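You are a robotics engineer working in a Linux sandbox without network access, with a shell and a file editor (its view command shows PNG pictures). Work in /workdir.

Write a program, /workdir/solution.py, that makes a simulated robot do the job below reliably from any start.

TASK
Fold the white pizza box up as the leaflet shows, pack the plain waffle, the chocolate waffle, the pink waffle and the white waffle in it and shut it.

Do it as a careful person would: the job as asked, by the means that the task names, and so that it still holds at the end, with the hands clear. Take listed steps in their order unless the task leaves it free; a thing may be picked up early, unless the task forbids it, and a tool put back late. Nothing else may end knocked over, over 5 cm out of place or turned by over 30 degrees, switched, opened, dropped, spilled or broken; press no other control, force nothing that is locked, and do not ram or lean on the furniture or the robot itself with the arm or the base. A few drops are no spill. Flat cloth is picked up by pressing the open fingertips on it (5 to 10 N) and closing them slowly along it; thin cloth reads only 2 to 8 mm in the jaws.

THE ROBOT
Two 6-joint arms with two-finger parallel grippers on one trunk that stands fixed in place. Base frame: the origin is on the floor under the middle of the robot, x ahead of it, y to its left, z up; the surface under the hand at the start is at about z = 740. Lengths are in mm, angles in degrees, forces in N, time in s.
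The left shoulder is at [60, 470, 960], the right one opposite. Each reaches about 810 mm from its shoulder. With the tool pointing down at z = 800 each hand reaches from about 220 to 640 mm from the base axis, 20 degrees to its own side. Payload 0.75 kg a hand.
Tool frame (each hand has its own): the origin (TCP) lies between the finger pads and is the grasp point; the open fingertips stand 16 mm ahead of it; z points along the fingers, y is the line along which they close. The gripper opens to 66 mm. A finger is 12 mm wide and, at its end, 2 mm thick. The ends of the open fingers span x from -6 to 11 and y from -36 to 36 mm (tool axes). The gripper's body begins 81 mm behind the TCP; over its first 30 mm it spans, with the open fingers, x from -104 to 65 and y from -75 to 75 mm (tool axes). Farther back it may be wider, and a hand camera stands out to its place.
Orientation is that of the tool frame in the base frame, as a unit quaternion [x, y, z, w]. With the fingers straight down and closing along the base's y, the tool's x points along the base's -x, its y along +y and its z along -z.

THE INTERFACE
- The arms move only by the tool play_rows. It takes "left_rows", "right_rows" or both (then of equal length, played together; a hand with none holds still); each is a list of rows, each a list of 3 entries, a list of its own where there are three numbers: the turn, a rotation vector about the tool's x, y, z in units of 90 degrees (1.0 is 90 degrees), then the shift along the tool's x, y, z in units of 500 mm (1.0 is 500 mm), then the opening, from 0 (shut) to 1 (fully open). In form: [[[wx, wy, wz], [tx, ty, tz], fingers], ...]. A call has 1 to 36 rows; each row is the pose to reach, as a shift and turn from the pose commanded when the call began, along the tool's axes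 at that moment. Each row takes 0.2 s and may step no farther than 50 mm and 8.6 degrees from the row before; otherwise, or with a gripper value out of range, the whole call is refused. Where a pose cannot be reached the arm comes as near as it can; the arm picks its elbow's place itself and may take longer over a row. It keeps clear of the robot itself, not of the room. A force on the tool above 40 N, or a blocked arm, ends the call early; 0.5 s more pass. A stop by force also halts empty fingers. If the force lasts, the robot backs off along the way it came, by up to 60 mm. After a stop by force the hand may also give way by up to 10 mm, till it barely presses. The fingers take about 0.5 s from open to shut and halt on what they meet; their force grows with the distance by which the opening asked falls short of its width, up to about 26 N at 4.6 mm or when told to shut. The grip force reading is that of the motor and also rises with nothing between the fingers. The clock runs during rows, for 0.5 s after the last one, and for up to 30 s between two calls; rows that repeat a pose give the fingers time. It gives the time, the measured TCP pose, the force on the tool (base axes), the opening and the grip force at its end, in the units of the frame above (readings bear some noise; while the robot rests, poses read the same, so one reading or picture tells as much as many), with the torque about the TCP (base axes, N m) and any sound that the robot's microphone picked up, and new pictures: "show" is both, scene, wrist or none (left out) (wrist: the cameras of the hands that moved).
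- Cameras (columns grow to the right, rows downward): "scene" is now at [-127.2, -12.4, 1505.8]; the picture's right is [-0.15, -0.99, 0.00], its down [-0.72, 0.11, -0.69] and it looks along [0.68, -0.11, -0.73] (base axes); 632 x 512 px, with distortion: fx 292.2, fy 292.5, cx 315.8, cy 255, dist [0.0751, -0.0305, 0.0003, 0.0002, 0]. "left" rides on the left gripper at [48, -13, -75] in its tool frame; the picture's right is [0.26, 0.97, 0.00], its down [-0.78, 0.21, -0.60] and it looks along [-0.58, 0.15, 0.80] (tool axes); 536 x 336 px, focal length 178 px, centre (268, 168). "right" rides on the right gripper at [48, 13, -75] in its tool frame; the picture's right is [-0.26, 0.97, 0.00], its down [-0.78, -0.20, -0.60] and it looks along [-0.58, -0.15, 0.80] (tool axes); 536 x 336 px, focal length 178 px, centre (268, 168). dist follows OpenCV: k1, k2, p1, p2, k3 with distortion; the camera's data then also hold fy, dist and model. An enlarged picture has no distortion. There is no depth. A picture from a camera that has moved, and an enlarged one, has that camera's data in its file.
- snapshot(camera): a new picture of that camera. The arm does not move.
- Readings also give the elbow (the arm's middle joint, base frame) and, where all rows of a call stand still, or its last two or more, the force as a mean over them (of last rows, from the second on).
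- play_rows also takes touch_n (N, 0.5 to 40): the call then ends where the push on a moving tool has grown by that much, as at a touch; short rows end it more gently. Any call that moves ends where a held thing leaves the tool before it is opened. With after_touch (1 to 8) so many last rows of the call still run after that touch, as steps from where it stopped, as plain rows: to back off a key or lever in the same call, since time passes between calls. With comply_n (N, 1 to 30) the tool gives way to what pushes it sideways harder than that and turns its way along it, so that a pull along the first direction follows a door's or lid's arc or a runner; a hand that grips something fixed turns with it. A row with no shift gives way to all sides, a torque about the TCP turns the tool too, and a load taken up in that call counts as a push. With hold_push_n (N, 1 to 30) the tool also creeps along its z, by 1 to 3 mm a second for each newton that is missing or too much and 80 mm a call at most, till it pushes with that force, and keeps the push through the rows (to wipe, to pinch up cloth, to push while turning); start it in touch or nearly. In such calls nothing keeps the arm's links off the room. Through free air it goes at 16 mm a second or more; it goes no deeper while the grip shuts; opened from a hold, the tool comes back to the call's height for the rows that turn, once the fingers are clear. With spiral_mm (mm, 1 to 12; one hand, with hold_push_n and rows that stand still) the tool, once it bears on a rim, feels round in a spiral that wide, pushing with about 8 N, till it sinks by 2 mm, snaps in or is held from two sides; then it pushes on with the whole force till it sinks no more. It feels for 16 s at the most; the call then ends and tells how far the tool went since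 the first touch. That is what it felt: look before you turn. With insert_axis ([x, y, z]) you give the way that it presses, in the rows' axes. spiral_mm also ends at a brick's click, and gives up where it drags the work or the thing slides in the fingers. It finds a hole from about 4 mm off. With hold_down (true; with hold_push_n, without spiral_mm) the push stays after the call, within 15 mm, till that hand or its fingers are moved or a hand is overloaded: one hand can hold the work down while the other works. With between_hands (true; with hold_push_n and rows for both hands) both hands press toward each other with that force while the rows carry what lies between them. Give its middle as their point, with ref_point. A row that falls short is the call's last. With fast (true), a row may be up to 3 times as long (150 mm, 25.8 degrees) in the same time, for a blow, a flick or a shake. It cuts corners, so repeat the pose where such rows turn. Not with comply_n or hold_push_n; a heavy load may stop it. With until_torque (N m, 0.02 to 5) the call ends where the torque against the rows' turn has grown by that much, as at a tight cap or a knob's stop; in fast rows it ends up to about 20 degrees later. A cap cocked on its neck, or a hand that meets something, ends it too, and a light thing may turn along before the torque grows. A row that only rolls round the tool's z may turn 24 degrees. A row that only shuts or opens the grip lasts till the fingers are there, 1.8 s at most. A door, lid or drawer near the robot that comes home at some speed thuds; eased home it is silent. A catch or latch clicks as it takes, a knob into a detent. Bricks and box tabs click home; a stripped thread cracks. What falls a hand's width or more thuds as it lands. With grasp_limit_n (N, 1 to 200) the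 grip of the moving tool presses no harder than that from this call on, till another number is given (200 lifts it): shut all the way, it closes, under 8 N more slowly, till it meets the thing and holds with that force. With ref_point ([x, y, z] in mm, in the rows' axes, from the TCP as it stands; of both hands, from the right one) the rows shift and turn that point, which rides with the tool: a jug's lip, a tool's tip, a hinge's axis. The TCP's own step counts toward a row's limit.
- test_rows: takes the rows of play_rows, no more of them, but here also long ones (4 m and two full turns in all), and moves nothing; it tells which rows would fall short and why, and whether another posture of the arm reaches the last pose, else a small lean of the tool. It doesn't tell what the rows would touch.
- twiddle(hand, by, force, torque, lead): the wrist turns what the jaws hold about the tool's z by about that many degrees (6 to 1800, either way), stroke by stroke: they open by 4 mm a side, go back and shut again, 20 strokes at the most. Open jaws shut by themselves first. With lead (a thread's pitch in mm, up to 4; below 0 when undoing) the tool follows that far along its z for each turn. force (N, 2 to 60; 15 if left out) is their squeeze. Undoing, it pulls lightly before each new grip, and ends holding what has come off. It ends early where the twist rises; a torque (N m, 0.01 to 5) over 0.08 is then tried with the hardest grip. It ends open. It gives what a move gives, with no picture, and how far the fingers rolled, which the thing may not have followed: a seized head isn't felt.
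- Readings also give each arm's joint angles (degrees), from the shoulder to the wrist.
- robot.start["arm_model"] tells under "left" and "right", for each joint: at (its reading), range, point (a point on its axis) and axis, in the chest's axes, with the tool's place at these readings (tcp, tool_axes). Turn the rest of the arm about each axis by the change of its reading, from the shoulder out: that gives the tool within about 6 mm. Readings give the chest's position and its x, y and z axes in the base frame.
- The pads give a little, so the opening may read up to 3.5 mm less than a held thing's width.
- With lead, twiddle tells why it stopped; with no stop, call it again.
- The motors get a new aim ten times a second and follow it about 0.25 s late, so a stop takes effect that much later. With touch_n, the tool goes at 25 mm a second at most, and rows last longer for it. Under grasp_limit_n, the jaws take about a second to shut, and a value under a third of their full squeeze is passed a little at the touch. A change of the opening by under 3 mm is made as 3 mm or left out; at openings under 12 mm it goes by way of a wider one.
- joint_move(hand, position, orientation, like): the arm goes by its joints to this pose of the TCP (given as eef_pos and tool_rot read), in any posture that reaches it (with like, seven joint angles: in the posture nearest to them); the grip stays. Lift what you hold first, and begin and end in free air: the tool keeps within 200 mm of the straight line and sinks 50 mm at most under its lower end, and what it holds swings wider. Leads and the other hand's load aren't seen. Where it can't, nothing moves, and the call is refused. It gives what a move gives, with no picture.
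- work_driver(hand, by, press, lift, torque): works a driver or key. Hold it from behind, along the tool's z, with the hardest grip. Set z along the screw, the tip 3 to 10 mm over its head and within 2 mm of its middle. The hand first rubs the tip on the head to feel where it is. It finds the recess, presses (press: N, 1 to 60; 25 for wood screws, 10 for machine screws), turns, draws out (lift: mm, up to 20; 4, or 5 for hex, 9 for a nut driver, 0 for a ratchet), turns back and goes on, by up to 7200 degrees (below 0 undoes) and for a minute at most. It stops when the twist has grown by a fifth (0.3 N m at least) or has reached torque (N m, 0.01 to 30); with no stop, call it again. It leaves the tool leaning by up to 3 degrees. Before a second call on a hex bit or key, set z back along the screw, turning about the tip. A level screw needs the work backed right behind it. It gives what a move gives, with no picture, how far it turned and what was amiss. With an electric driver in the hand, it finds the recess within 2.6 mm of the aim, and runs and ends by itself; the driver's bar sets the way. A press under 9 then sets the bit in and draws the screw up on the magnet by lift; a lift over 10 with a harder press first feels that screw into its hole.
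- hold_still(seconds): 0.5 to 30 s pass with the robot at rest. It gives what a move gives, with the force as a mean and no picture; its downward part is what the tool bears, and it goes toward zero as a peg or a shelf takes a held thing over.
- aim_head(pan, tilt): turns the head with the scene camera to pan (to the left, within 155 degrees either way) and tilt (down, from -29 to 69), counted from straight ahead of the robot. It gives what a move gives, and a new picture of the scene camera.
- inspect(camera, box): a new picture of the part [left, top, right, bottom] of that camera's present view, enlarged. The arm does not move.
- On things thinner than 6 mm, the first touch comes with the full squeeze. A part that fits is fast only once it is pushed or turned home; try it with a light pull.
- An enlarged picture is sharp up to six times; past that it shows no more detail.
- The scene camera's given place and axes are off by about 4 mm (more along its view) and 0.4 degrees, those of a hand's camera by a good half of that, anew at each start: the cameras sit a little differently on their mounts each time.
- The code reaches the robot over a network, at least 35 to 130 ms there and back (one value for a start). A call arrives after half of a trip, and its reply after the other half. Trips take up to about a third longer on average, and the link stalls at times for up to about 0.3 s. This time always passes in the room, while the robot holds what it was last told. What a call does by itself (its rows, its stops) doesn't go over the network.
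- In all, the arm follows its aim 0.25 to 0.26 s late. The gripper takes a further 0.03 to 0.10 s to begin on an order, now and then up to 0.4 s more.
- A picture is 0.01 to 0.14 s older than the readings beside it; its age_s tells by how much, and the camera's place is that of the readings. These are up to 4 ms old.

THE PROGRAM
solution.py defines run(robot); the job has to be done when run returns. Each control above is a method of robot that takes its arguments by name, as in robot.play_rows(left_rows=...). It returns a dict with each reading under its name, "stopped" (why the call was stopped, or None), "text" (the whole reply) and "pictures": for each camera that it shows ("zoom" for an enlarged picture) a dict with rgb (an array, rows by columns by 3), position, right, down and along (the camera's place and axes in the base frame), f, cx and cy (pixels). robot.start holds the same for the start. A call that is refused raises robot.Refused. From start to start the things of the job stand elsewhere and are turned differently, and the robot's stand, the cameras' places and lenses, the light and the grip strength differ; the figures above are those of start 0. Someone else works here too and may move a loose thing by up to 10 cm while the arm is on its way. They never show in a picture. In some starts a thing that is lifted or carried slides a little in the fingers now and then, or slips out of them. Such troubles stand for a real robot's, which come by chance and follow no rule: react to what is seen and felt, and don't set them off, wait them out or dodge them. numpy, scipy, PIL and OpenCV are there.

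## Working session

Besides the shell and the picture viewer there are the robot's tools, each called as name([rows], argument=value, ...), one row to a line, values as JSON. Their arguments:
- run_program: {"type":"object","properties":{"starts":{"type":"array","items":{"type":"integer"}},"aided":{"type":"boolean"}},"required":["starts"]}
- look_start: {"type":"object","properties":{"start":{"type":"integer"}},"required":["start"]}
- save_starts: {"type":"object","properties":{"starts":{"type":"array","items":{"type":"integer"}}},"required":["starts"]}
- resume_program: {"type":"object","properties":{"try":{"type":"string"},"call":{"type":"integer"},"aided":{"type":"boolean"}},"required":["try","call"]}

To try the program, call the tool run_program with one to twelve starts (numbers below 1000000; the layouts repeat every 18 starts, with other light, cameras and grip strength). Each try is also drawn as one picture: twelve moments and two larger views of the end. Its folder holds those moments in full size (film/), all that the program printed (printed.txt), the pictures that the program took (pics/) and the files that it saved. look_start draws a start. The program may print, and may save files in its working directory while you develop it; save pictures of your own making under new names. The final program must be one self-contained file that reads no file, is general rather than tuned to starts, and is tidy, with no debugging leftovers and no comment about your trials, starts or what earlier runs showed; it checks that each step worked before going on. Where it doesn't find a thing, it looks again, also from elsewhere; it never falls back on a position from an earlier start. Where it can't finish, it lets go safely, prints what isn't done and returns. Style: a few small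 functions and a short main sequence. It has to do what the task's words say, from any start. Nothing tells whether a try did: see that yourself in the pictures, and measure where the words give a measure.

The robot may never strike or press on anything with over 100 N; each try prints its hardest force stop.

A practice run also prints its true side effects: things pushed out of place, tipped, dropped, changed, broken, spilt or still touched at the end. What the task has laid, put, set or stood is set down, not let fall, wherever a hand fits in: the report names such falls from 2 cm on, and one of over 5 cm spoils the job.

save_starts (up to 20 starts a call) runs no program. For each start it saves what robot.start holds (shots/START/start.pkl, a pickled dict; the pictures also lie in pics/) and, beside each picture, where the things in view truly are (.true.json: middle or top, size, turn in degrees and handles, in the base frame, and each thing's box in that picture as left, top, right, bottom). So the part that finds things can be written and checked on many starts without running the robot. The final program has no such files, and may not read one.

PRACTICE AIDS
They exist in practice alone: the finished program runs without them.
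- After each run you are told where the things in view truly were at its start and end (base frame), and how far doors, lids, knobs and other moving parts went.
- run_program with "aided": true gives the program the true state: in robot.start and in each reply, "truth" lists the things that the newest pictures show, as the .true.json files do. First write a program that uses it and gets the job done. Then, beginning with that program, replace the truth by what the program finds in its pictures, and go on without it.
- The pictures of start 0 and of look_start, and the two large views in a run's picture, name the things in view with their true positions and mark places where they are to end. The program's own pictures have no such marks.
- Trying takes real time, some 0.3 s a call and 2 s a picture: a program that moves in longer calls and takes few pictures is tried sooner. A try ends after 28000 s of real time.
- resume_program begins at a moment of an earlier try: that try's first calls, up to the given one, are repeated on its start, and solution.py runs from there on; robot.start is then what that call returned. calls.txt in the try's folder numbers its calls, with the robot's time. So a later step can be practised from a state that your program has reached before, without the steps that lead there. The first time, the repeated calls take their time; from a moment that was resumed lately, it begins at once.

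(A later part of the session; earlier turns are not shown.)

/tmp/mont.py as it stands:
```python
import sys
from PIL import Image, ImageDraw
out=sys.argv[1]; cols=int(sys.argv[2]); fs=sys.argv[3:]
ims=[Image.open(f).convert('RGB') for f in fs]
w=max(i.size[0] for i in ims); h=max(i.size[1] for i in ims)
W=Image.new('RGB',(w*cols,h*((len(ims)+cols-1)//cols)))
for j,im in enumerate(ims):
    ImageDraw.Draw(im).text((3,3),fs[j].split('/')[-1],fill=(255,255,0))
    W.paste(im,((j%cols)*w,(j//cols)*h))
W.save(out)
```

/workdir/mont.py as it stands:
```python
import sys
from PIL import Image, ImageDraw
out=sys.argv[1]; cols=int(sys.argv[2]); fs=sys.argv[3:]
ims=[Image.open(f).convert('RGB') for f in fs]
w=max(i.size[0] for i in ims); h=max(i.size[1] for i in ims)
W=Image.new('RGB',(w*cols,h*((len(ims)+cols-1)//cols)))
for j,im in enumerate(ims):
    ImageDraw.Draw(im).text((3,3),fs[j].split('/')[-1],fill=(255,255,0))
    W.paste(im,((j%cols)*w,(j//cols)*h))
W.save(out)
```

```bash
cd /workdir && cat src/10*.py src/11*.py src/12*.py; cat build.sh dev/wrap.py tr.sh ed.py
```

```text
# ---------------------------------------------------------------- raising and shutting the lid

# steps; back wall, lid; the fingertip's distance from the lid's crease
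RAISE = course_of([(0, 14, 8, 118), (2, 25, 14, 118), (6, 42, 24, 118), (9, 60, 24, 90), (13, 88, 20, 70)])
LOWER = course_of([(0, 14, 0, 118), (3, 32, 0, 118), (6, 44, 24, 118), (9, 58, 26, 85), (12, 72, 28, 60), (15, 89, 35, 62),
                   (20, 90, 65, 62)])
# steps; lid, flap; the lean of the hand; its opening
TUCK = course_of([(0, 64, 45, 35, 38), (3, 66, 76, 35, 38), (9, 69, 108, 35, 38), (12, 73, 114, 35, 37), (18, 79, 110, 35, 36),
                  (21, 80, 70, 22, 44), (24, 85, 42, 14, 49), (27, 92, 22, 10, 52)])
AJAR = [{"back": back, "lid": lid} for back in range(0, 91, 6) for lid in range(0, 96, 8) if lid < back + 16]


def hands_at(rig, box):
    """The arm on the side of the front wall, and the arm behind the lid."""
    return rig.arms if box.way(Y)[1] < 0 else rig.arms[::-1]


def from_behind(arm, box, course):
    """The poses in which shut fingertips push the back wall and the lid through a course."""
    def poses(aside, roll):
        for back, lid, reach in course:
            c, s = polar(max(back + lid, 60))
            point = Box(box.pose, back=back, lid=lid).point((0, 277.2, -1.5), "lid") - (147.9 - reach) * box.way(vec(0, c, s))
            yield tip_at(point, turn(box.way(Y), aside) @ leaning(box.pose[2] - 90, 46, roll))
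    return list(poses(*easiest(product(range(-30, 31, 10), (-90, 90)),
                               lambda *c: abs(c[0]) / 2 + awkwardness(arm, list(poses(*c))[::2]))))


def swing_up(rig, box):
    """One hand tips the tray by its front wall, so that the other gets under the lid and swings it up."""
    holder, arm = hands_at(rig, box)
    grip = lambda aside, finger: (box.point((0, -76, 40)), turn(box.way(Y), aside) @ attitude(-UP, finger * box.way(Y)))
    p, R = grip(*easiest(product(range(-30, 31, 10), (-1, 1)), lambda *c: abs(c[0]) + awkwardness(holder, [grip(*c)])))
    path = from_behind(arm, box, RAISE)
    come_down(rig, holder, p, R, 40)
    rig.grip(holder, 0)
    if not 5 < holder.width < 12:
        raise Trouble("the front wall is not between the fingers")
    come_down(rig, arm, path[0][0] + 80 * box.way(Y), path[0][1], 0)
    edge, tilt = box.point((0, -80.5, 0)), turn(box.way(X), 17)
    rig.move(holder, (edge + tilt @ (p - edge) + 2 * UP, tilt @ R), (), pace=3)
    rig.move(arm, path[0], (), pace=12)
    rig.move(holder, (p, R, None, -4 * UP), (), pace=3)
    rig.move(arm, *path, pace=14)
    rig.move(arm, *path[:5:-1], (path[3][0] + 80 * box.way(Y),), pace=20)
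    rise(rig, arm)
    rig.move(holder, (None, None, None, FREE))
    rig.grip(holder, 30)
    rise(rig, holder)


def raise_lid(rig, box):
    achieve(rig, box, "raise the back wall", lambda: box.folds["back"] > 22, lambda _: swing_up(rig, box), AJAR)


def tuck_lid(rig, box):
    """One hand lowers the lid and then backs the box, while the other tucks the flap in behind the front wall."""
    front, rear = hands_at(rig, box)

    def tucking(aside, finger):
        for lid, flap, lean, width in TUCK:
            stage = Box(box.pose, back=88, lid=lid, flap=flap)
            R = turn(box.way(Y), aside) @ turn(box.way(X), lean) @ attitude(-UP, -finger * box.way(Y))
            push = stage.way(UP, "flap") * 0.13 * max(flap - 60, 0) * (lean == 35)
            yield stage.point((0, 302.2, -0.5), "flap") - R @ fingertip(finger, width), R, width, push
    stance = easiest(product(range(-30, 31, 10), (-1, 1)), lambda *c: abs(c[0]) + awkwardness(front, list(tucking(*c))[::3]))
    tuck = list(tucking(*stance))
    lower = from_behind(rear, box, LOWER[int(np.clip((box.folds["back"] - 18) / 6, 0, 2)):])
    come_down(rig, front, *tip_at(box.point((0, -76.5, 54.5)), tuck[0][1]), 0)
    press(rig, front, 5)
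    come_down(rig, rear, lower[0][0] + 50 * box.way(Y), lower[0][1], 0, 80)
    rig.move(rear, lower[0], pace=14)
    carry(rig, {rear: [(*pose, 0, FREE) for pose in lower]}, 4)
    rig.move(front, (None, None, None, FREE), (front.aim[0] + box.way(vec(0, -40, 25)),),
             (tuck[0][0] + box.way(vec(0, -30, 15)), None, tuck[0][2]), tuck[0], pace=15)
    carry(rig, {front: tuck[:4]})
    stop, R = tip_at(box.point((0, 83, 38)), lower[-1][1])
    rig.move(rear, (tip_at(box.point((0, 45, 95)), R)[0], None, None, FREE), (stop + box.way(vec(0, 20, 35)),),
             (stop + 14 * box.way(Y),), (stop,), (), pace=10)
    carry(rig, {front: tuck[3:], rear: [(stop, R, 0, -box.way(Y) * (push @ box.way(Y))) for *_, push in tuck[3:]]})
    rig.move(rear, (stop + 25 * box.way(Y), None, None, FREE))
    rise(rig, rear)
    rise(rig, front)


def shut(rig, box):
    achieve(rig, box, "shut the lid", lambda: box.folds["back"] > 80 and box.folds["back"] + box.folds["lid"] > 175,
            lambda _: tuck_lid(rig, box), AJAR + [{"back": 88, "lid": 92, "flap": 88}])


# ---------------------------------------------------------------- finding and packing the waffles

WAFFLE = vec(76, 52, 21)
BOARD = TABLE + 10
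KINDS = ("plain", "chocolate", "pink", "white")
BERTHS = [(44, 38), (-44, 38), (44, -26), (-44, -26)]


def grid_pattern(yaw, cell):
    """A waffle's top from above: its ribs count for it and its pockets against it."""
    span = np.arange(-46, 46 + cell / 2, cell)
    u, v, _ = np.moveaxis(np.stack(np.broadcast_arrays(span[:, None], span, 0), -1) @ turn(UP, yaw), -1, 0)
    top = (np.abs(u) < 37) & (np.abs(v) < 25)
    pattern = -np.clip(3 * np.minimum(np.cos(2 * np.pi * u / 14.3), np.cos(2 * np.pi * v / 15.8)) + 0.8, -1, 1)
    return ((pattern - pattern[top].mean()) * top).astype(np.float32)


def kind_of(colour):
    red, green, blue = colour
    if red < 0.4:
        return "chocolate"
    return "plain" if blue < 0.6 * green else "pink" if green < 0.8 * red else "white"


def waffles_in(view, middle, reach, z, cell=2.0, yaws=np.arange(0, 180, 4)):
    """The waffles whose tops lie at height z within reach of a point: (match, pose, colour), the best first."""
    xs, ys = (np.arange(c - r - 46, c + r + 46 + cell / 2, cell) for c, r in zip(middle, reach))
    rgb = view.from_above(xs, ys, z).astype(np.float32)
    light = np.log(rgb.sum(2) + 20)
    light -= cv2.GaussianBlur(light, (0, 0), 7 / cell)
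    light /= np.sqrt(cv2.GaussianBlur(light ** 2, (0, 0), 7 / cell) + 0.08 ** 2)
    patterns = [grid_pattern(yaw, cell) for yaw in yaws]
    scores = np.array([cv2.matchTemplate(light, each / np.abs(each).sum(), cv2.TM_CCORR) for each in patterns])
    best, half, found = scores.max(0), len(patterns[0]) // 2, []
    while len(found) < len(KINDS) and best.max() > 0.25:
        row, column = np.unravel_index(best.argmax(), best.shape)
        k = scores[:, row, column].argmax()
        ribs = rgb[row:row + 2 * half + 1, column:column + 2 * half + 1][patterns[k] > 0.3]
        found.append((best.max(), vec(xs[row + half], ys[column + half], yaws[k]), np.median(ribs, 0)))
        cv2.circle(best, (int(column), int(row)), int(45 / cell), 0, -1)
    return found


def find_waffles(rig):
    """The poses of the waffles, in the order of the task."""
    park(rig)
    for viewpoint in [None] + VIEWPOINTS[::-1]:
        if viewpoint:
            rig.face(*viewpoint)
        view = rig.zoom([(x, y, BOARD) for x in (220, 820) for y in (-430, 30)], 0)
        found = [each for each in waffles_in(view, (520, -200), (300, 230), BOARD + 17) if each[0] > 0.55]
        if len(found) == len(KINDS):
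            break
    return [pose for _, pose, _ in sorted(found, key=lambda each: KINDS.index(kind_of(each[2] / rig.white)))]


def sight_waffle(rig, arm, pose, tops, least):
    """The waffle's pose and the height of its top as the hand's camera sees them, or None if it is not there."""
    view, yaws = rig.glance(arm), pose[2] + np.arange(-8, 9)
    seen = [(*found[:2], top) for top in tops for found in waffles_in(view, pose[:2], (10, 10), top - 2.5, 1.0, yaws)[:1]]
    match, pose, top = max(seen, key=lambda each: each[0], default=(0, None, None))
    return (pose, top) if match > least else None


def over_waffle(pose, top, hand):
    """The pose in which a hand, turned so against the waffle, has its fingertips halfway down the waffle's sides."""
    R = turn(UP, pose[2]) @ hand
    return vec(*pose[:2], top - 11) - R @ fingertip(), R


def plan_packing(arm, box, pose, berth):
    """The cost of packing a waffle, how the hand is to be turned against it, and the pose and the top that it is to get."""
    card, goal = box.rims(), box.point((*berth, CARD + WAFFLE[2] + 1.5))

    def cost(hand, flip):
        pick, put = over_waffle(pose, BOARD + WAFFLE[2], hand), over_waffle(vec(*goal[:2], box.pose[2] + flip), goal[2], hand)
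        outward = max(0, -put[1][:, 2] @ box.way(Y) * np.sign(berth[1]))
        return (awkwardness(arm, [pick, (pick[0] + 35 * UP, pick[1])]) + awkwardness(arm, [put], card) + 200 * abs(hand[1, 2])
                + 50 * abs(hand[0, 2]) + 300 * outward + 10 * (pick[1][1, 0] > 0))
    hands = [turn(X, tilt) @ turn(Y, lean) @ attitude(-UP, finger * Y)
             for tilt, lean, finger in product(range(-16, 17, 4), range(-20, 21, 10), (-1, 1))]
    least, hand, flip = cheapest((cost(*choice), *choice) for choice in product(hands, (0, 180)))
    return least, hand, vec(*goal[:2], box.pose[2] + flip), goal[2]


def draw_nearer(rig, pose, depth):
    """Draws a waffle that lies too far off toward the arm, with the fingertips resting lightly on it."""
    arm, top = rig.right, vec(*pose[:2], BOARD + WAFFLE[2])
    inward = unit((arm.shoulder - top) * (1, 1, 0))
    R = leaning(bearing(-inward), 42)
    p, _ = tip_at(top + 14 * inward + (droop(R) - depth) * UP, R)
    come_down(rig, arm, p, R, 0)
    rig.move(arm, (p + 10 * inward,), pace=3)
    rig.move(arm, (p + 110 * inward,), pace=8)
    rise(rig, arm)


def pack_one(rig, pose, hand, goal, top):
    """Carries a waffle to a berth in the box, with a grip too light to dent it."""
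    arm = rig.right
    p, R = over_waffle(pose, BOARD + WAFFLE[2], hand)
    rig.jump(arm, arm.above(p, R, 90, 0), R)
    rig.move(arm, (None, None, OPEN), (p + 35 * UP,), (), (), pace=10)
    seen = sight_waffle(rig, arm, pose, (BOARD + WAFFLE[2], TABLE + WAFFLE[2]), 0.7)
    if seen is None:
        raise Trouble("the waffle is not where it was seen")
    p, R = over_waffle(*seen, hand)
    rig.move(arm, (p + 22 * UP, R), (p + 3 * UP,), pace=6)
    rig.move(arm, (p,), (), pace=2)
    rig.grip(arm, 0, 3)
    rig.call("hold_still", seconds=1)
    if not 36 < arm.width < 58:
        raise Trouble("the waffle is not between the fingers")
    put, level = over_waffle(goal, top, hand)
    rig.move(arm, (p + 6 * UP,), (arm.above(p, R, put[2] + 62 - p[2], 0),), (put + 62 * UP, level), (), pace=15)
    seen = sight_waffle(rig, arm, goal, [top + 62], 0.45)
    if seen is not None:
        put[:2] -= (seen[0] - goal)[:2]
    rig.move(arm, (put + 62 * UP,), (put + 4 * UP,), pace=8)
    rig.move(arm, (put,), (), pace=2)
    rig.grip(arm, 58)
    rig.move(arm, (put + 15 * UP,), pace=5)
    rise(rig, arm)


def pack(rig, box):
    waffles, depths = [], cycle((3, 4.5, 6))

    def where(pose):
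        return (box.frame()[0].T @ vec(*(pose - box.pose)[:2], 0))[:2]

    def outside():
        return [pose for pose in waffles if (np.abs(where(pose)) > (85, 60)).any()]

    def packed():
        waffles[:] = find_waffles(rig)
        return len(waffles) == len(KINDS) and not outside()

    def next_one(_):
        berth = max(BERTHS, key=lambda berth: min([60] + [np.linalg.norm(where(pose) - berth) + 10 for pose in waffles]))
        for pose in outside():
            cost, *plan = plan_packing(rig.right, box, pose, berth)
            if cost < 200:
                return pack_one(rig, pose, *plan)
        for pose in sorted(outside(), key=lambda pose: pose[0])[:1]:
            draw_nearer(rig, pose, next(depths))
    achieve(rig, box, "pack all the waffles", packed, next_one, tries=14)


# ---------------------------------------------------------------- the job

def fold_tray(rig, box):
    """The sides, the four ears and the front wall."""
    hands = sorted(("left", "right"), key=lambda hand: plan_pinch(rig, box, f"{hand} side")[0]
                   + plan_sweep(rig, box, f"{hand} side")[0])
    for hand in hands:
        lift(rig, box, f"{hand} side")
        fold_in(rig, box, f"{hand} side")
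    for hand, end in product(hands[::-1], ("front", "back")):
        fold_in(rig, box, f"{hand} {end} ear")
    lock_front(rig, box)


def fold_lid(rig, box):
    """The back wall with the lid, then the wings and the flap, whose creases are broken while the lid still lies flat."""
    far, near = ("right wing", "left wing") if lid_is_left(box) else ("left wing", "right wing")
    for name in near, far, "flap":
        lift(rig, box, name)
    raise_lid(rig, box)
    for name in near, far, "flap":
        fold_in(rig, box, name)


def turn_to_waffles(rig, box):
    """Stands the box beside the waffles with its lid away from them."""
    if not lid_is_left(box):
        for goal in vec(*box.pose, 0), vec(345, 110, 270, 0), vec(345, 70, 0, 0):
            bring(rig, box, goal)
    bring(rig, box, vec(PACKING[0], max(PACKING[1], rig.clear + 95), 0, 0))


def run(robot):
    rig, undone = Rig(robot), ["folding the tray", "folding the lid", "packing the waffles", "shutting the box"]
    try:
        box = set_up(rig)
        rig.clear = max([pose[1] + 68 for pose in find_waffles(rig) if pose[0] < 570], default=-np.inf)
        fold_tray(rig, box)
        undone.pop(0)
        fold_lid(rig, box)
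        undone.pop(0)
        turn_to_waffles(rig, box)
        pack(rig, box)
        undone.pop(0)
        shut(rig, box)
    except Trouble as trouble:
        let_go(rig)
        print(f"Stopped: {trouble}. Not done: {', '.join(undone)}.")
#!/bin/bash
# ./build.sh final | ./build.sh [goal text to stop at [extra dev file]] ; resume_program at any STAGE call finds its saved state by itself
cd /workdir
if [ "$1" = final ]; then cat src/*.py > solution.py; else
(cat src/*.py; echo; echo "STOP_AT = '$1'"; cat dev/wrap.py; [ -n "$2" ] && cat dev/$2.py) > solution.py; fi
python3 -m py_compile solution.py; date


# ======== DEBUG WRAPPER
import pickle, sys, traceback, time
np.set_printoptions(precision=1, suppress=True, linewidth=220)
TR = open('trace.txt', 'w'); D = dict(calls=0, t=0, depth=0, stage=0, reply={}, skip=None, known={}); NUM = []
def say(*a, out=False):
    print(*a, file=TR, flush=True)
    if out: print(*a)
NAMES = {'front wall': 'front', 'wall top': 'ledge', 'inner wall': 'liner', 'back wall': 'back', 'right lid wing': 'right wing', 'left lid wing': 'left wing', 'lid flap': 'flap'}
def short(k): return ''.join(w[0] for w in k.split()) if ' ' in k else k
def folded(folds, least=1.5): return ' '.join(f"{short(k)}={v:.0f}" for k, v in folds.items() if abs(v) > least)
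def true_state(r):
    T = {t['name'].replace('white pizza box', '').strip(): t for t in r.get('truth', []) if 'pizza' in t['name']}
    return T.get(''), {NAMES.get(k, k): t['now'] for k, t in T.items() if 'now' in t}
_call = Rig.call
def _logged(self, control, **a):
    f = sys._getframe(1); who = []
    while f and len(who) < 2:
        if f.f_code.co_name not in ('play', 'move', 'jump', 'grip', 'zoom', 'glance', '<lambda>', 'w', 'face', '_logged'): who.append(f.f_code.co_name)
        f = f.f_back
    try: r = _call(self, control, **a)
    except Trouble as e:
        say('   REFUSED', control, who, e); raise
    D['calls'] += 1; D['reply'] = r; D['t'] = r.get('t', D['t']); D['who'] = who
    NUM.append((D['calls'], control, who, {m.name: (m.q, m.error.copy(), m.aim, m.told) for m in self.arms}, {k: v for k, v in r.items() if k not in ('pictures', 'text', 'truth')}))
    b, now = true_state(r) if r.get('pictures') else (None, {})
    changed = ' '.join(f'{short(k)}={v:.0f}' for k, v in now.items() if abs(D['known'].get(k, 0) - v) > 1.5); D['known'].update(now)
    moved = [m for m in self.arms if m.name + '_rows' in a or a.get('hand') == m.name]
    say(f"      #{D['calls']} {D['t']:.0f}s {control[:5]} {'<'.join(who)}", *[f"{m.name[0].upper()} tip{m.tip()} F{m.force.round()} w{m.width}" for m in moved], 'TRUE ' + changed if changed else '')
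    if r.get('stopped'): say(f"   STOP #{D['calls']} {who}", r['stopped'][:110])
    for line in r.get('text', '').split('\n'):
        if 'heard' in line or 'out of reach' in line: say(f"   TEXT #{D['calls']} {who}", line[:200])
    return r
Rig.call = _logged
_feasible = feasible
def feasible(o):
    say('    cost', sys._getframe(1).f_code.co_name, sys._getframe(2).f_code.co_name, round(min(o[0], 999)), [c.name if isinstance(c, Arm) else c if np.isscalar(c) else '.' for c in o[1:]])
    return _feasible(o)
_sighting = sighting
def sighting(rig, box, guesses, shift, yaw):
    seen, share = _sighting(rig, box, guesses, shift, yaw); b, now = true_state(D['reply'])
    off = folded({k: seen.folds[k] - v for k, v in now.items() if k in seen.folds}, 4)
    if b: off = f"{vec(*(seen.pose[:2] - b['centre'][:2]), wrap(seen.pose[2] - b['yaw']))} {off}"
    say(f"  LOOK #{D['calls']} {'wide ' if shift > 50 else ''}{share:.2f} {seen.pose} {folded(seen.folds)} | off {off}")
    return seen, share
_let_go = let_go
def let_go(rig):
    e = sys.exc_info()[1]
    if e: say('  TROUBLE', type(e).__name__, str(e)[:120], '@', '>'.join(f.name for f in traceback.extract_tb(e.__traceback__)[1:] if f.name not in ('<lambda>', 'w'))[:90])
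    _let_go(rig)
def mark(r): return (round(float(r.get('t', D['t'])), 2), [round(float(v), 2) for v in r['pictures']['zoom']['position']] if 'zoom' in r.get('pictures', {}) else None)
def save(rig, box):
    pickle.dump(dict(pose=box.pose, folds=box.folds, rig={k: getattr(rig, k) for k in ('head_error', 'white', 'clicks', 'ceiling')}, mark=mark(D['reply']),
                     scene={k: v for k, v in rig.scene.__dict__.items() if k not in ('rgb', 'light', 'paleness')},
                     arms=[(a.error, a.told, a.aim, a.mount, a.q, a.width) for a in rig.arms], calls=D['calls'], waffles=D.get('waffles')), open(f"st{D['calls']}.pkl", 'wb'))
_achieve = achieve
def achieve(rig, box, goal, done, act, guesses=(), tries=4):
    n = [0]
    def w(tried):
        n[0] += 1; save(rig, box)
        say(f"STAGE {D['depth']}_{tried} call {D['calls']} t={D['t']:.0f} {goal}")
        if STOP_AT and STOP_AT in goal: raise SystemExit
        act(tried)
    D['depth'] += 1
    try: _achieve(rig, box, goal, done, w, guesses, tries)
    finally:
        D['depth'] -= 1
        if n[0] > 1: D.setdefault('retries', []).append(f"{' '.join(goal.replace('the ', '').split()[:4])} x{n[0]}")
_find = find_waffles
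def find_waffles(rig):
    if D['skip']: D['skip'] = None; return D['waffles']
    found = _find(rig); D.setdefault('waffles', found); say('  WAFFLES', found); return found
_sight = sight_waffle
def sight_waffle(rig, arm, pose, tops, least):
    seen = _sight(rig, arm, pose, tops, least); say('    sight', seen and (seen[0] - pose, seen[1])); return seen
_set_up, _run = set_up, run
def set_up(rig):
    S = D['skip']
    if not S: return _set_up(rig)
    rig.__dict__.update(S['rig']); rig.scene.__dict__.update(S['scene']); D['calls'] = S['calls']; D['waffles'] = S['waffles']
    for a, s in zip(rig.arms, S['arms']): a.error, a.told, a.aim, a.mount, a.q, a.width = s
    return Box(S['pose'], **S['folds'] | {k: 90 for k in PANELS if 'ear' in k and rig.clicks})
def run(robot):
    stand = robot
    if 'scene' not in robot.start['pictures']:
        import glob
        D['reply'] = robot.start
        m = mark(robot.start); q0 = Arm.__new__(Arm); J = np.r_[robot.start['left_joint angles'], robot.start['right_joint angles']][[0, 1, 3, 4, 5, 6, 7, 8, 10, 11, 12, 13]]
        far = lambda S: 0.1 * min(abs(S['mark'][0] - m[0]), 1) + (10 * np.abs(np.subtract(S['mark'][1], m[1])).max() if m[1] and S['mark'][1] else 0) + np.abs(np.r_[S['arms'][0][4], S['arms'][1][4]] - J).max()
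        D['skip'] = min((S for S in (pickle.load(open(f, 'rb')) for f in sorted(glob.glob('/workdir/runs/*/st[0-9]*.pkl'))[::-1] if '_' not in f.split('/')[-1]) if 'mark' in S), key=far)
        print('resumed', m, D['skip']['mark'], D['skip']['calls'], round(far(D['skip']), 1))
        assert far(D['skip']) < 1.5
        class Stand:
            start = pickle.load(open('/workdir/shots/16/start.pkl', 'rb'))
            def __getattr__(self, k): return getattr(robot, k)
        stand = Stand()
    try: _run(stand)
    except SystemExit: pass
    finally:
        pickle.dump(NUM, open('num.pkl', 'wb')); say(f"END t={D['t']:.0f} calls={D['calls']} retries={D.get('retries')}", out=True)
#!/bin/bash
grep -v "^      #" /workdir/runs/$1/trace.txt | cut -c1-${2:-190}
def sub(f, a, b):
    f = '/workdir/src/' + next(x for x in sorted(__import__('os').listdir('/workdir/src')) if x.startswith(f)) if f[0].isdigit() else f
    s = open(f).read(); assert s.count(a) == 1, (f, s.count(a), a); open(f, 'w').write(s.replace(a, b))
def fn(f, name, text):
    """replace a top-level function"""
    import re
    f = '/workdir/src/' + next(x for x in sorted(__import__('os').listdir('/workdir/src')) if x.startswith(f))
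    s = open(f).read(); a = s.index(f'\ndef {name}(') + 1
    m = re.search(r'\n\n\n(?=\S)', s[a:]); b = a + m.start() + 1 if m else len(s)
    open(f, 'w').write(s[:a] + text.strip('\n') + '\n' + s[b:])
```

```bash
cd /workdir && ./tr.sh 068_start40 170 | tail -50; ls runs/068_start40 | head -30
```

```text
  LOOK #399 0.89 [435.3 120.2 179.6] front=89 ledge=80 liner=99 rs=88 rfe=80 rbe=86 ls=90 lfe=79 lbe=87 | off [-0.7  1.2  0.6] 
    cost pinch_up act 5 ['right', 0, -5, 1]
  LOOK #412 0.89 [443.1 118.4 179.9] front=89 ledge=80 liner=99 rs=88 rfe=80 rbe=86 rw=19 ls=90 lfe=79 lbe=88 | off [ 0.1  1.4 -0.1] 
STAGE 1_0 call 412 t=771 get the left wing off the table
STAGE 2_0 call 412 t=771 move the box
    cost easiest tow 0 ['left', 'right side', 0, 0, -1]
  LOOK #423 0.85 [385.6 124.6 179.9] front=89 ledge=80 liner=99 rs=88 rfe=80 rbe=86 rw=20 ls=90 lfe=79 lbe=87 | off [-0.4  0.6  0.9] 
    cost pinch_up act 27 ['right', 15, 5, -1]
  LOOK #436 0.84 [382.5 123.3 176.9] front=89 ledge=80 liner=99 rs=88 rfe=80 rbe=86 rw=20 ls=90 lfe=79 lbe=87 lw=12 | off [-0.5  1.3  0.9] 
STAGE 1_1 call 436 t=820 get the left wing off the table
    cost pinch_up act 16 ['right', 15, 5, -1]
  LOOK #449 0.86 [380.7 124.  174.4] front=89 ledge=80 liner=98 rs=88 rfe=84 rbe=86 rw=14 ls=90 lfe=79 lbe=87 lw=25 | off [-0.3  1.   0.4] 
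STAGE 1_0 call 449 t=850 get the flap off the table
    cost pinch_up act 4 ['right', 15, 0, 1]
  LOOK #462 0.92 [381.4 126.4 174.1] front=90 ledge=80 liner=99 flap=14 rs=88 rfe=84 rbe=86 rw=14 ls=90 lfe=79 lbe=87 lw=24 | off [-0.6  1.4  0.1] 
STAGE 1_1 call 462 t=880 get the flap off the table
    cost pinch_up act 4 ['right', 15, 0, 1]
  LOOK #475 0.92 [383.4 131.7 173.6] front=90 ledge=80 liner=99 flap=28 rs=88 rfe=84 rbe=85 rw=14 ls=90 lfe=79 lbe=87 lw=24 | off [-0.6  1.7  0.6] 
STAGE 1_0 call 475 t=911 raise the back wall
    cost easiest swing_up 0 [0, -1]
    cost easiest from_behind 5 [0, 90]
  LOOK #494 0.93 [383.9 133.3 174. ] front=91 ledge=80 liner=100 back=33 flap=31 rs=88 rfe=81 rbe=85 rw=20 ls=90 lfe=80 lbe=87 lw=27 | off [-0.1  2.3  0. ] 
STAGE 1_0 call 494 t=952 fold the right wing
STAGE 2_0 call 494 t=952 move the box
    cost easiest tow 3 ['left', 'front', 0, -10, 1]
  LOOK #505 0.94 [434.6 120.7 179.2] floor=33 front=90 ledge=80 liner=109 back=33 flap=29 rs=88 rfe=85 rbe=89 rw=20 ls=90 lfe=89 lbe=87 lw=25 | off [-0.4 13.7  0.2] 
    cost sweep act 17 ['left', '.', '.']
  LOOK #529 0.89 [434.8 121.2 179.3] floor=33 front=91 ledge=80 liner=109 back=32 flap=24 rs=88 rfe=84 rbe=89 rw=14 ls=91 lfe=89 lbe=87 lw=37 | off [-0.2 14.2  0.3] 
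STAGE 1_1 call 529 t=1030 fold the right wing
STAGE 2_0 call 529 t=1030 get the right wing off the table
    cost pinch_up act 5 ['right', 0, -5, 1]
  LOOK #542 0.09 [443.3 113.8 185. ] floor=31 front=99 ledge=80 liner=109 back=47 flap=17 rs=85 rfe=84 rbe=89 rw=37 ls=91 lfe=101 lbe=87 lw=20 | off [-50.7 499.8  91. ] r
  LOOK #543 0.07 [439.4 107.  187.4] floor=32 front=102 ledge=80 liner=106 back=46 lid=2 flap=13 rs=85 rfe=84 rbe=89 rw=40 ls=91 lfe=107 lbe=87 lw=14 | off [-54.6 493.   
  LOOK #545 wide 0.30 [317.3  71.4 180. ] front=109 ledge=80 liner=106 back=32 lid=2 flap=24 rs=91 rfe=90 rbe=74 rw=42 ls=91 lfe=89 lbe=87 lw=33 | off [-175.7  457.4   86
  LOOK #546 0.25 [315.8  67.9 181. ] front=109 ledge=80 liner=106 back=32 lid=2 flap=24 rs=92 rfe=90 rbe=74 rw=37 ls=94 lfe=89 lbe=87 lw=33 | off [-177.2  453.9   87. ] r
  LOOK #548 wide 0.27 [559.6  19.8 215.5] floor=32 front=100 ledge=80 liner=109 back=34 lid=-3 flap=35 rs=105 rfe=99 rbe=88 ls=86 lfe=104 lbe=87 lw=28 | off [ 66.6 405.8 
  LOOK #549 0.18 [558.5  20.7 214.9] floor=34 front=104 ledge=80 liner=109 back=36 lid=-2 flap=36 rs=120 rfe=99 rbe=88 rw=20 ls=88 lfe=104 lbe=85 lw=34 | off [ 65.5 406.7
  LOOK #551 wide 0.29 [314.  66. 194.] floor=19 front=97 ledge=80 liner=109 back=23 flap=23 rs=71 rfe=84 rbe=89 rw=29 ls=90 lfe=98 lbe=84 lw=50 | off [-179.  452.   99.] 
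  LOOK #552 0.18 [308.7  62.6 193.9] floor=24 front=100 ledge=80 liner=109 back=25 flap=23 rs=71 rfe=84 rbe=89 rw=40 ls=96 lfe=98 lbe=84 lw=50 | off [-184.3  447.6   98.9
    cost sweep act 17 ['left', '.', '.']
  LOOK #576 0.05 [434.5 126.7 175.9] front=100 ledge=80 liner=109 back=36 flap=24 rs=94 rfe=96 rbe=89 rw=49 ls=91 lfe=89 lbe=75 lw=37 | off [-185.5  299.7   81.9] lw=11
  LOOK #577 0.08 [426.9 117.3 174.2] floor=44 front=105 ledge=80 liner=106 back=44 lid=2 flap=20 rs=106 rfe=105 rbe=89 rw=56 ls=100 lfe=98 lbe=75 lw=38 | off [-193.1  290
  LOOK #579 wide 0.23 [574.9  13.5 180.5] front=104 ledge=80 liner=106 back=32 lid=3 flap=-4 rs=81 rfe=84 rbe=79 rw=37 ls=102 lfe=102 lbe=85 lw=38 | off [-45.1 186.5  86.
  LOOK #580 0.21 [586.9  12.8 181.8] floor=56 front=110 ledge=80 liner=106 back=67 lid=2 flap=-4 rs=87 rfe=91 rbe=79 rw=48 ls=119 lfe=113 lbe=84 lw=38 | off [-33.1 185.8 
  LOOK #582 wide 0.27 [566.2  -7.9 196.4] floor=22 front=97 ledge=80 liner=106 back=22 lid=3 flap=39 rs=106 rfe=99 rbe=88 rw=40 ls=94 lfe=101 lbe=105 lw=31 | off [-53.8 1
  LOOK #583 0.12 [567.4 -16.8 197.5] front=100 ledge=80 liner=108 back=25 lid=2 flap=37 rs=108 rfe=108 rbe=104 rw=53 ls=83 lfe=105 lbe=102 lw=33 | off [-52.6 156.2 103.5]
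  LOOK #585 wide 0.18 [573.9  10.5 183.3] front=100 ledge=80 liner=106 back=29 flap=22 rs=67 rfe=84 rbe=96 rw=32 ls=92 lfe=104 lbe=85 lw=40 | off [-46.1 183.5  89.3] lw=1
  LOOK #586 0.15 [575.8  19.9 185.8] floor=16 front=100 ledge=80 liner=106 back=28 flap=25 rs=63 rfe=84 rbe=101 rw=48 ls=90 lfe=104 lbe=86 lw=40 | off [-44.2 192.9  91.8]
  TROUBLE Trouble the box cannot be made out @ fold_lid>fold_in>achieve>achieve>look
END t=1225 calls=586 retries=['get left side off x2', 'get right side off x2', 'get liner off table x2', 'get left wing off x2', 'get flap off table x2', 'fold right wing
calls.txt
film
film.png
num.pkl
pics
printed.txt
solution.py
st120.pkl
st133.pkl
st157.pkl
st183.pkl
st209.pkl
st246.pkl
st272.pkl
st296.pkl
st309.pkl
st388.pkl
st412.pkl
st436.pkl
st449.pkl
st46.pkl
st462.pkl
st475.pkl
st494.pkl
st529.pkl
st59.pkl
st72.pkl
st96.pkl
trace.txt
```

```bash
cd /workdir && ./tr.sh 068_start42 170 | tail -40; echo ------; ./tr.sh 068_start36 170 | tail -40
```

```text
STAGE 1_0 call 531 t=1006 fold the right wing
STAGE 2_0 call 531 t=1006 move the box
    cost easiest tow 3 ['left', 'front', 0, -10, 1]
  LOOK #542 0.96 [435.7 122.6 179.7] floor=32 front=90 ledge=80 liner=109 back=31 flap=19 rs=87 rfe=95 rbe=90 rw=21 ls=91 lfe=89 lbe=87 lw=29 | off [1.7 9.6 0.7] rfe=5
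    cost sweep act 18 ['left', '.', '.']
  LOOK #566 0.95 [434.6 121.9 179.7] floor=32 front=90 ledge=80 liner=109 back=32 flap=19 rs=88 rfe=95 rbe=89 rw=99 ls=90 lfe=89 lbe=87 lw=31 | off [ 1.6  8.9 -0.3] rfe=6
STAGE 1_0 call 566 t=1084 fold the left wing
STAGE 2_0 call 566 t=1084 move the box
    cost easiest tow 0 ['right', 'right side', 0, 0, 1]
  LOOK #577 0.90 [388.8 125.3 180.5] floor=32 front=90 ledge=80 liner=109 back=33 flap=20 rs=88 rfe=96 rbe=89 rw=98 ls=90 lfe=89 lbe=87 lw=28 | off [0.8 9.3 0.5] rfe=7
    cost sweep act 25 ['right', '.', '.']
  LOOK #601 0.90 [388.7 125.4 180.5] floor=32 front=90 ledge=80 liner=109 back=33 flap=21 rs=88 rfe=98 rbe=89 rw=99 ls=90 lfe=89 lbe=87 lw=99 | off [1.7 9.4 0.5] rfe=9
STAGE 1_0 call 601 t=1160 fold the flap
    cost sweep act 20 ['right', '.', '.']
  LOOK #623 0.80 [387.9 126.3 180.4] front=89 ledge=80 liner=118 back=29 lid=-2 flap=72 rs=88 rfe=95 rbe=88 rw=98 ls=89 lfe=83 lbe=89 lw=99 | off [ 1.9 -3.7  0.4] 
STAGE 1_0 call 623 t=1210 move the box
    cost easiest tow 0 ['left', 'right side', 0, 0, -1]
  LOOK #634 0.73 [347.5 113.  269.6] front=103 ledge=80 liner=115 back=22 lid=6 flap=66 rs=88 rfe=83 rbe=89 rw=98 ls=90 lfe=97 lbe=88 lw=108 | off [ 1.5 -2.   0.6] 
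  LOOK #635 0.74 [347.1 112.9 269.5] front=110 ledge=80 liner=118 back=20 lid=9 flap=65 rs=88 rfe=81 rbe=88 rw=98 ls=90 lfe=101 lbe=87 lw=108 | off [ 1.1 -2.1  0.5] 
STAGE 1_0 call 635 t=1236 move the box
    cost easiest tow 2 ['left', 'front', 0, 0, -1]
  LOOK #646 0.79 [348.2  70.  360.4] front=124 ledge=80 liner=113 back=26 flap=70 rs=91 rfe=84 rbe=86 rw=102 ls=87 lfe=87 lbe=88 lw=98 | off [ 2.2 -2.   0.4] 
STAGE 1_0 call 646 t=1266 move the box
    cost easiest tow 0 ['right', 'front', 0, 0, -1]
  TROUBLE Trouble the wall is not between the fingers @ tow
  LOOK #656 0.81 [349.2  53.6 360.8] front=117 ledge=80 liner=113 back=27 flap=70 rs=91 rfe=83 rbe=86 rw=102 ls=87 lfe=84 lbe=87 lw=98 | off [ 2.2 -2.4 -0.2] 
STAGE 1_1 call 656 t=1286 move the box
    cost easiest tow 0 ['right', 'front', 0, 0, -1]
  TROUBLE Trouble the wall is not between the fingers @ tow
  LOOK #666 0.79 [356.6  72.  361. ] front=131 ledge=80 liner=112 back=27 lid=2 flap=69 rs=90 rfe=85 rbe=84 rw=102 ls=87 lfe=87 lbe=86 lw=99 | off [ 2.6 -4.  -0. ] 
STAGE 1_2 call 666 t=1307 move the box
    cost easiest tow 2 ['right', 'front', 0, 0, -1]
  TROUBLE Trouble the wall is not between the fingers @ tow
  LOOK #676 0.79 [356.6  53.5 360.9] front=118 ledge=80 liner=113 back=27 flap=70 rs=90 rfe=83 rbe=86 rw=103 ls=87 lfe=84 lbe=87 lw=98 | off [ 2.6 -2.5 -0.1] 
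STAGE 1_3 call 676 t=1328 move the box
    cost easiest tow 0 ['right', 'front', 0, 0, -1]
  TROUBLE Trouble the wall is not between the fingers @ tow
  LOOK #686 0.79 [363.9  65.  360.8] front=110 ledge=80 liner=111 back=24 lid=-2 flap=70 rs=90 rfe=83 rbe=86 rw=102 ls=88 lfe=84 lbe=87 lw=98 | off [ 1.9 -2.  -0.2] 
  TROUBLE Trouble could not move the box @ turn_to_waffles>bring>achieve>achieve
END t=1349 calls=686 retries=['get left side off x3', 'lock front wall x3', 'get left wing off x2', 'move box x4']
------
    sight (array([-1.,  1.,  0.]), np.float64(827.5))
  LOOK #757 0.78 [371.5 -59.1 360.6] front=90 ledge=80 liner=119 back=32 flap=67 rs=91 rfe=80 rbe=86 rw=103 ls=88 lfe=81 lbe=87 lw=97 | off [ 2.5 -0.1  0.6] 
  WAFFLES [array([414., -24.,   0.]), array([ 360., -264.,   84.]), array([ 444., -268.,   88.]), array([ 528., -272.,   84.])]
STAGE 1_1 call 758 t=1419 pack all the waffles
    sight (array([-2.,  1., -1.]), np.float64(771.0))
    sight (array([-3.,  1., -1.]), np.float64(827.5))
  LOOK #774 0.76 [371.1 -59.  360.6] front=89 ledge=80 liner=119 back=32 flap=67 rs=91 rfe=81 rbe=86 rw=103 ls=88 lfe=81 lbe=86 lw=97 | off [ 2.1 -0.   0.6] 
  WAFFLES [array([414., -24.,   0.]), array([326., -24.,   0.]), array([ 444., -268.,   88.]), array([ 528., -272.,   84.])]
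STAGE 1_2 call 775 t=1448 pack all the waffles
    sight (array([-3.,  0.,  1.]), np.float64(771.0))
    sight (array([-2.,  1.,  0.]), np.float64(827.5))
  LOOK #791 0.76 [371.3 -59.5 360.3] front=89 ledge=80 liner=120 back=32 lid=-2 flap=67 rs=91 rfe=80 rbe=87 rw=103 ls=88 lfe=81 lbe=87 lw=97 | off [2.3 0.5 0.3] 
  WAFFLES [array([414., -24.,   0.]), array([326., -24.,   0.]), array([414., -86.,   0.]), array([ 528., -272.,   84.])]
STAGE 1_3 call 792 t=1479 pack all the waffles
    sight (array([-3., -1.,  2.]), np.float64(771.0))
    sight (array([1., 0., 0.]), np.float64(827.5))
  LOOK #808 0.76 [370.9 -60.  360.4] front=89 ledge=80 liner=120 back=33 lid=-2 flap=68 rs=90 rfe=80 rbe=87 rw=103 ls=89 lfe=80 lbe=87 lw=97 | off [1.9 1.  0.4] 
  WAFFLES [array([414., -24.,   0.]), array([326., -24.,   0.]), array([414., -86.,   0.]), array([324., -86.,   0.])]
STAGE 1_0 call 809 t=1509 shut the lid
    cost easiest tuck_lid 0 [0, -1]
    cost easiest from_behind 0 [0, -90]
  LOOK #844 0.64 [370.5 -62.  360.2] front=87 ledge=80 liner=122 back=91 lid=23 flap=73 rs=93 rfe=78 rbe=84 rw=103 ls=89 lfe=79 lbe=87 lw=96 | off [1.5 3.  0.2] 
  LOOK #845 0.63 [371.  -62.  360.2] front=87 ledge=80 liner=122 back=91 lid=23 flap=75 rs=94 rfe=78 rbe=85 rw=103 ls=88 lfe=79 lbe=87 lw=92 | off [2.  3.  0.2] 
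STAGE 1_1 call 845 t=1570 shut the lid
    cost easiest tuck_lid 0 [0, -1]
    cost easiest from_behind 0 [0, -90]
  LOOK #879 0.62 [370.4 -66.7 360.1] front=87 ledge=80 liner=122 back=91 lid=23 flap=73 rs=93 rfe=78 rbe=85 rw=103 ls=89 lfe=82 lbe=87 lw=95 | off [1.4 2.3 0.1] 
  LOOK #880 0.63 [371.1 -66.9 360.2] front=87 ledge=80 liner=122 back=91 lid=23 flap=74 rs=93 rfe=78 rbe=86 rw=103 ls=88 lfe=82 lbe=87 lw=94 | off [2.1 2.1 0.2] 
STAGE 1_2 call 880 t=1636 shut the lid
    cost easiest tuck_lid 0 [0, -1]
    cost easiest from_behind 0 [0, -90]
  LOOK #915 0.59 [371.3 -75.4 360.2] front=88 ledge=80 liner=114 back=90 lid=23 flap=75 rs=93 rfe=78 rbe=84 rw=103 ls=88 lfe=83 lbe=89 lw=85 | off [2.3 1.6 0.2] 
  LOOK #916 0.63 [371.3 -75.2 360.2] front=88 ledge=80 liner=122 back=90 lid=23 flap=74 rs=93 rfe=78 rbe=84 rw=103 ls=88 lfe=80 lbe=87 lw=83 | off [2.3 1.8 0.2] 
STAGE 1_3 call 916 t=1701 shut the lid
    cost easiest tuck_lid 0 [0, -1]
    cost easiest from_behind 0 [0, -90]
  LOOK #951 0.60 [371.  -81.7 359.9] front=88 ledge=80 liner=122 back=90 flap=63 rs=94 rfe=78 rbe=84 rw=103 ls=88 lfe=83 lbe=87 lw=90 | off [ 3.   1.3 -0.1] 
  LOOK #952 0.59 [370.7 -81.9 359.9] front=88 ledge=80 liner=122 back=90 flap=55 rs=93 rfe=78 rbe=84 rw=109 ls=88 lfe=83 lbe=87 lw=90 | off [ 2.7  1.1 -0.1] 
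  TROUBLE Trouble could not shut the lid @ shut>achieve>achieve
END t=1765 calls=952 retries=['get left side off x2', 'lock front wall x3', 'get left wing off x2', 'move box x2', 'pack all waffles x4', 'shut lid x4']
```

```bash
cd /workdir && grep -n "#49[4-9] \|#5[0-4][0-9] " runs/068_start40/trace.txt | cut -c1-200
```

```text
576:      #494 952s inspe sighting<sighting 
577:  LOOK #494 0.93 [383.9 133.3 174. ] front=91 ledge=80 liner=100 back=33 flap=31 rs=88 rfe=81 rbe=85 rw=20 ls=90 lfe=80 lbe=87 lw=27 | off [-0.1  2.3  0. ] 
581:      #495 957s joint come_down<tow L tip[352.7 258.1 955.9] F[-2.  2.  0.] w30.5 
582:      #496 960s play_ come_down<tow L tip[391.7 209.8 804.6] F[ 1. -1.  2.] w37.5 
583:      #497 962s play_ come_down<tow L tip[390.1 209.4 795.8] F[ 0. -1.  3.] w37.5 
584:      #498 964s play_ tow<achieve L tip[389.  210.  761.9] F[1. 0. 3.] w37.5 
585:      #499 965s play_ tow<achieve L tip[390.2 209.4 762.1] F[-3.  3.  3.] w8.4 
586:      #500 969s play_ tow<achieve L tip[432.8 161.6 842.8] F[-5.  7.  2.] w8.4 
587:      #501 970s play_ tow<achieve L tip[432.8 161.6 842.7] F[ 0. -4.  0.] w32.5 
588:      #502 972s play_ tow<achieve L tip[434.9 144.1 872.9] F[-5.  8. -0.] w32.5 
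589:      #503 974s play_ rise<tow L tip[406.6 186.8 976.3] F[ 5. -7.  2.] w32.5 
590:      #504 976s joint park<look L tip[291.5 399.5 996.5] F[ 3. -1.  2.] w32.5 
591:      #505 976s inspe sighting<sighting 
592:  LOOK #505 0.94 [434.6 120.7 179.2] floor=33 front=90 ledge=80 liner=109 back=33 flap=29 rs=88 rfe=85 rbe=89 rw=20 ls=90 lfe=89 lbe=87 lw=25 | off [-0.4 13.7  0.2] 
594:      #506 988s joint come_down<sweep R tip[ 400.8 -133.5  958.2] F[-6. -4. -2.] w0.0 
595:      #507 992s play_ come_down<sweep R tip[431.6 -80.8 752.8] F[-6. -4.  2.] w0.0 
596:      #508 994s play_ come_down<sweep R tip[431.2 -80.  744.5] F[-3. -5.  3.] w0.0 
597:      #509 995s play_ press<sweep R tip[431.5 -79.9 743.8] F[-3.  1. 13.] w0.0 
598:      #510 996s play_ press<sweep R tip[431.5 -79.9 743.8] F[ 3.  4. 18.] w0.0 
599:      #511 997s play_ press<sweep R tip[431.5 -80.  743.7] F[ 1.  3. 24.] w0.0 
600:      #512 999s joint come_down<sweep L tip[268.2 -35.5 956.7] F[-2.  6. -0.] w32.5 
601:      #513 1003s play_ come_down<sweep L tip[284.1 -95.8 754.2] F[0. 0. 3.] w0.0 
602:      #514 1004s play_ come_down<sweep L tip[282.6 -95.9 745.1] F[-1.  4.  3.] w0.0 
603:      #515 1006s play_ carry<sweep L tip[300.8 -95.9 758.4] F[ 0. -0. -4.] w0.0 
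604:      #516 1007s play_ carry<sweep L tip[309.4 -95.6 771.2] F[-0. -1. -4.] w0.0 
605:      #517 1008s play_ carry<sweep L tip[323.8 -92.3 774.4] F[-4.  8.  1.] w0.0 
606:      #518 1010s play_ carry<sweep L tip[336.8 -92.6 774.1] F[-3.  8.  2.] w0.0 
607:      #519 1011s play_ carry<sweep L tip[344.3 -93.8 765.3] F[ 1. -1.  2.] w0.0 
608:      #520 1012s play_ carry<sweep L tip[354.3 -90.1 755.3] F[ 0. -0.  2.] w0.0 
609:      #521 1013s play_ carry<sweep L tip[352.4 -95.2 746.9] F[-1.  1.  7.] w0.0 
610:      #522 1014s play_ carry<sweep L tip[354.7 -98.3 746.8] F[-4.  8.  5.] w0.0 
611:      #523 1017s hold_ sweep<act 
612:      #524 1019s play_ sweep<act L tip[312.6 -95.5 773.5] F[ 3. -9. -3.] w0.0 
613:      #525 1022s play_ rise<sweep L tip[300.3 -49.2 937.7] F[ 2. -9.  0.] w0.0 
614:      #526 1026s play_ rise<sweep R tip[ 408.7 -123.8  941.2] F[ 7.  5. -2.] w0.0 
615:      #527 1028s joint park<look L tip[293.1 398.3 996.1] F[ 4. -2.  1.] w0.0 
616:      #528 1030s joint park<look R tip[ 291.7 -398.2  996.3] F[4. 1. 2.] w0.0 
617:      #529 1030s inspe sighting<sighting 
618:  LOOK #529 0.89 [434.8 121.2 179.3] floor=33 front=91 ledge=80 liner=109 back=32 flap=24 rs=88 rfe=84 rbe=89 rw=14 ls=91 lfe=89 lbe=87 lw=37 | off [-0.2 14.2  0.3] 
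622:      #530 1036s joint come_down<pinch_up R tip[ 287.8 -153.9  949.2] F[-2. -4. -2.] w0.0 
623:      #531 1040s play_ come_down<pinch_up R tip[310.4 -96.1 751.4] F[1. 1. 2.] w58.5 
624:      #532 1041s play_ come_down<pinch_up R tip[311.1 -97.3 742.7] F[1. 0. 6.] w58.5 
625:      #533 1043s play_ press<pinch_up R tip[311.2 -97.3 742.6] F[ 1.  2. 15.] w58.5 
626:      #534 1044s play_ press<pinch_up R tip[311.  -97.7 742.5] F[ 2.  4. 21.] w58.8 
627:      #535 1045s play_ press<pinch_up R tip[311.2 -97.7 742.5] F[ 3.  3. 30.] w58.8 
628:      #536 1046s play_ pinch_up<act R tip[314.1 -98.1 742.6] F[-6. -2. 24.] w51.8 
629:      #537 1052s play_ pinch_up<act R tip[314.2 -98.1 742.6] F[-4. -0. 28.] w51.5 
630:      #538 1055s play_ pinch_up<act R tip[ 320.3 -100.9  756.9] F[-8. -7. 18.] w37.2 
631:      #539 1058s play_ pinch_up<act R tip[310.8 -96.3 757.3] F[ 4.  5. -2.] w59.1 
632:      #540 1062s play_ rise<pinch_up R tip[ 295.1 -141.4  930.6] F[ 3.  6. -1.] w59.1 
633:      #541 1063s joint park<look R tip[ 292.7 -398.9  996.5] F[ 4.  1. -0.] w59.1 
634:      #542 1063s inspe sighting<sighting TRUE rw=28 lid=-2 flap=31 rbe=86 back=31 rs=90 lw=26 lbe=87
635:  LOOK #542 0.09 [443.3 113.8 185. ] floor=31 front=99 ledge=80 liner=109 back=47 flap=17 rs=85 rfe=84 rbe=89 rw=37 ls=91 lfe=101 lbe=87 lw=20 | off [-50.7 499.8  91. ] rw=9 flap=-14 back=16 rs=-5
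636:      #543 1063s inspe sighting<sighting 
637:  LOOK #543 0.07 [439.4 107.  187.4] floor=32 front=102 ledge=80 liner=106 back=46 lid=2 flap=13 rs=85 rfe=84 rbe=89 rw=40 ls=91 lfe=107 lbe=87 lw=14 | off [-54.6 493.   93.4] rw=12 lid=4 flap=-18
638:      #544 1070s aim_h look<achieve 
639:      #545 1070s inspe sighting<sighting 
640:  LOOK #545 wide 0.30 [317.3  71.4 180. ] front=109 ledge=80 liner=106 back=32 lid=2 flap=24 rs=91 rfe=90 rbe=74 rw=42 ls=91 lfe=89 lbe=87 lw=33 | off [-175.7  457.4   86. ] rw=14 lid=4 flap=-7 rb
641:      #546 1070s inspe sighting<sighting 
642:  LOOK #546 0.25 [315.8  67.9 181. ] front=109 ledge=80 liner=106 back=32 lid=2 flap=24 rs=92 rfe=90 rbe=74 rw=37 ls=94 lfe=89 lbe=87 lw=33 | off [-177.2  453.9   87. ] rw=9 lid=4 flap=-7 rbe=-12 
643:      #547 1090s aim_h look<achieve 
644:      #548 1090s inspe sighting<sighting 
645:  LOOK #548 wide 0.27 [559.6  19.8 215.5] floor=32 front=100 ledge=80 liner=109 back=34 lid=-3 flap=35 rs=105 rfe=99 rbe=88 ls=86 lfe=104 lbe=87 lw=28 | off [ 66.6 405.8 120.5] rw=-28 rs=15
646:      #549 1090s inspe sighting<sighting 
647:  LOOK #549 0.18 [558.5  20.7 214.9] floor=34 front=104 ledge=80 liner=109 back=36 lid=-2 flap=36 rs=120 rfe=99 rbe=88 rw=20 ls=88 lfe=104 lbe=85 lw=34 | off [ 65.5 406.7 119.9] rw=-8 flap=6 back=
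```

```bash
cd /workdir && grep -n "TRUE" runs/068_start42/trace.txt | tail -22 | cut -c1-200; echo;  grep -n "TRUE" runs/068_start36/trace.txt | tail -22 | cut -c1-200; cat lookpic.py; cat t1.py
```

```text
92:      #83 150s inspe sighting<sighting TRUE rfe=-22
296:      #257 494s inspe sighting<sighting TRUE rfe=87
355:      #306 587s inspe sighting<sighting TRUE liner=11
544:      #473 874s inspe sighting<sighting TRUE ledge=80
575:      #499 934s inspe sighting<sighting TRUE rfe=90
670:      #577 1107s inspe sighting<sighting TRUE front=90
735:      #634 1236s inspe sighting<sighting TRUE ls=89
751:      #646 1266s inspe sighting<sighting TRUE flap=70 lw=99

821:      #714 1319s inspe sighting<sighting TRUE flap=71 lw=99
837:      #725 1342s inspe sighting<sighting TRUE flap=65
865:      #744 1395s snaps sight_waffle<sight_waffle TRUE lfe=90 ledge=75 front=90 liner=104 ls=90
872:      #750 1407s snaps sight_waffle<sight_waffle TRUE rbe=86 rs=90 back=31 lbe=86 rw=99
# lookpic.py run call... -> the picture file of each call
import sys, pickle, glob, os
run = sys.argv[1]; NUM = pickle.load(open(f'/workdir/runs/{run}/num.pkl', 'rb'))
files = sorted(glob.glob(f'/workdir/runs/{run}/pics/*.png'))
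files = [f for f in files if not os.path.basename(f).startswith('000')]
calls = [n[0] for n in NUM if n[1] in ('inspect', 'snapshot', 'aim_head')]
assert len(files) == len(calls), (len(files), len(calls))
print(*[files[calls.index(int(c))] for c in sys.argv[2:]])
import subprocess,sys
sys.argv=['x']; exec(open('looks.py').read())
def view_of(run,k):
    d=f'/workdir/runs/{run}/'; S=max((pickle.load(open(f,'rb')) for f in glob.glob(d+'st*.pkl')),key=lambda s:s['calls']*(s['calls']<k))
    f=subprocess.check_output(['python3','lookpic.py',run,str(k)],text=True).strip()
    return View(picture(f)).nudged((S['rig']['head_error']@S['scene']['axes'].T).ravel()),Box(S['pose'],**S['folds'])
def test(run,k,g,name=None):
    v,b=view_of(run,k); t=time.process_time(); s,sh=sighting(Fake(v),b,g,16,6); print(run,k,round(sh,2),s.pose,folded(s.folds),f'{time.process_time()-t:.1f}s')
    if name: overlay(v,s,name)
```

```bash
cd /workdir && python3 mont.py /tmp/m.png 2 $(python3 lookpic.py 068_start40 529 542 544 547); ls runs/068_start40/film; grep -n "heard\|thud" runs/068_start40/trace.txt | head; cat runs/068_start40/printed.txt | head -20
```

```text
00_0s.png
01_46s.png
02_93s.png
03_155s.png
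04_250s.png
05_354s.png
06_540s.png
07_703s.png
08_869s.png
09_1070s.png
10_1168s.png
11_1240s.png
438:   TEXT #381 ['click_tabs', 'act'] heard: click, click
Stopped: the box cannot be made out. Not done: folding the lid, packing the waffles, shutting the box.
END t=1225 calls=586 retries=['get left side off x2', 'get right side off x2', 'get liner off table x2', 'get left wing off x2', 'get flap off table x2', 'fold right wing x2']
```

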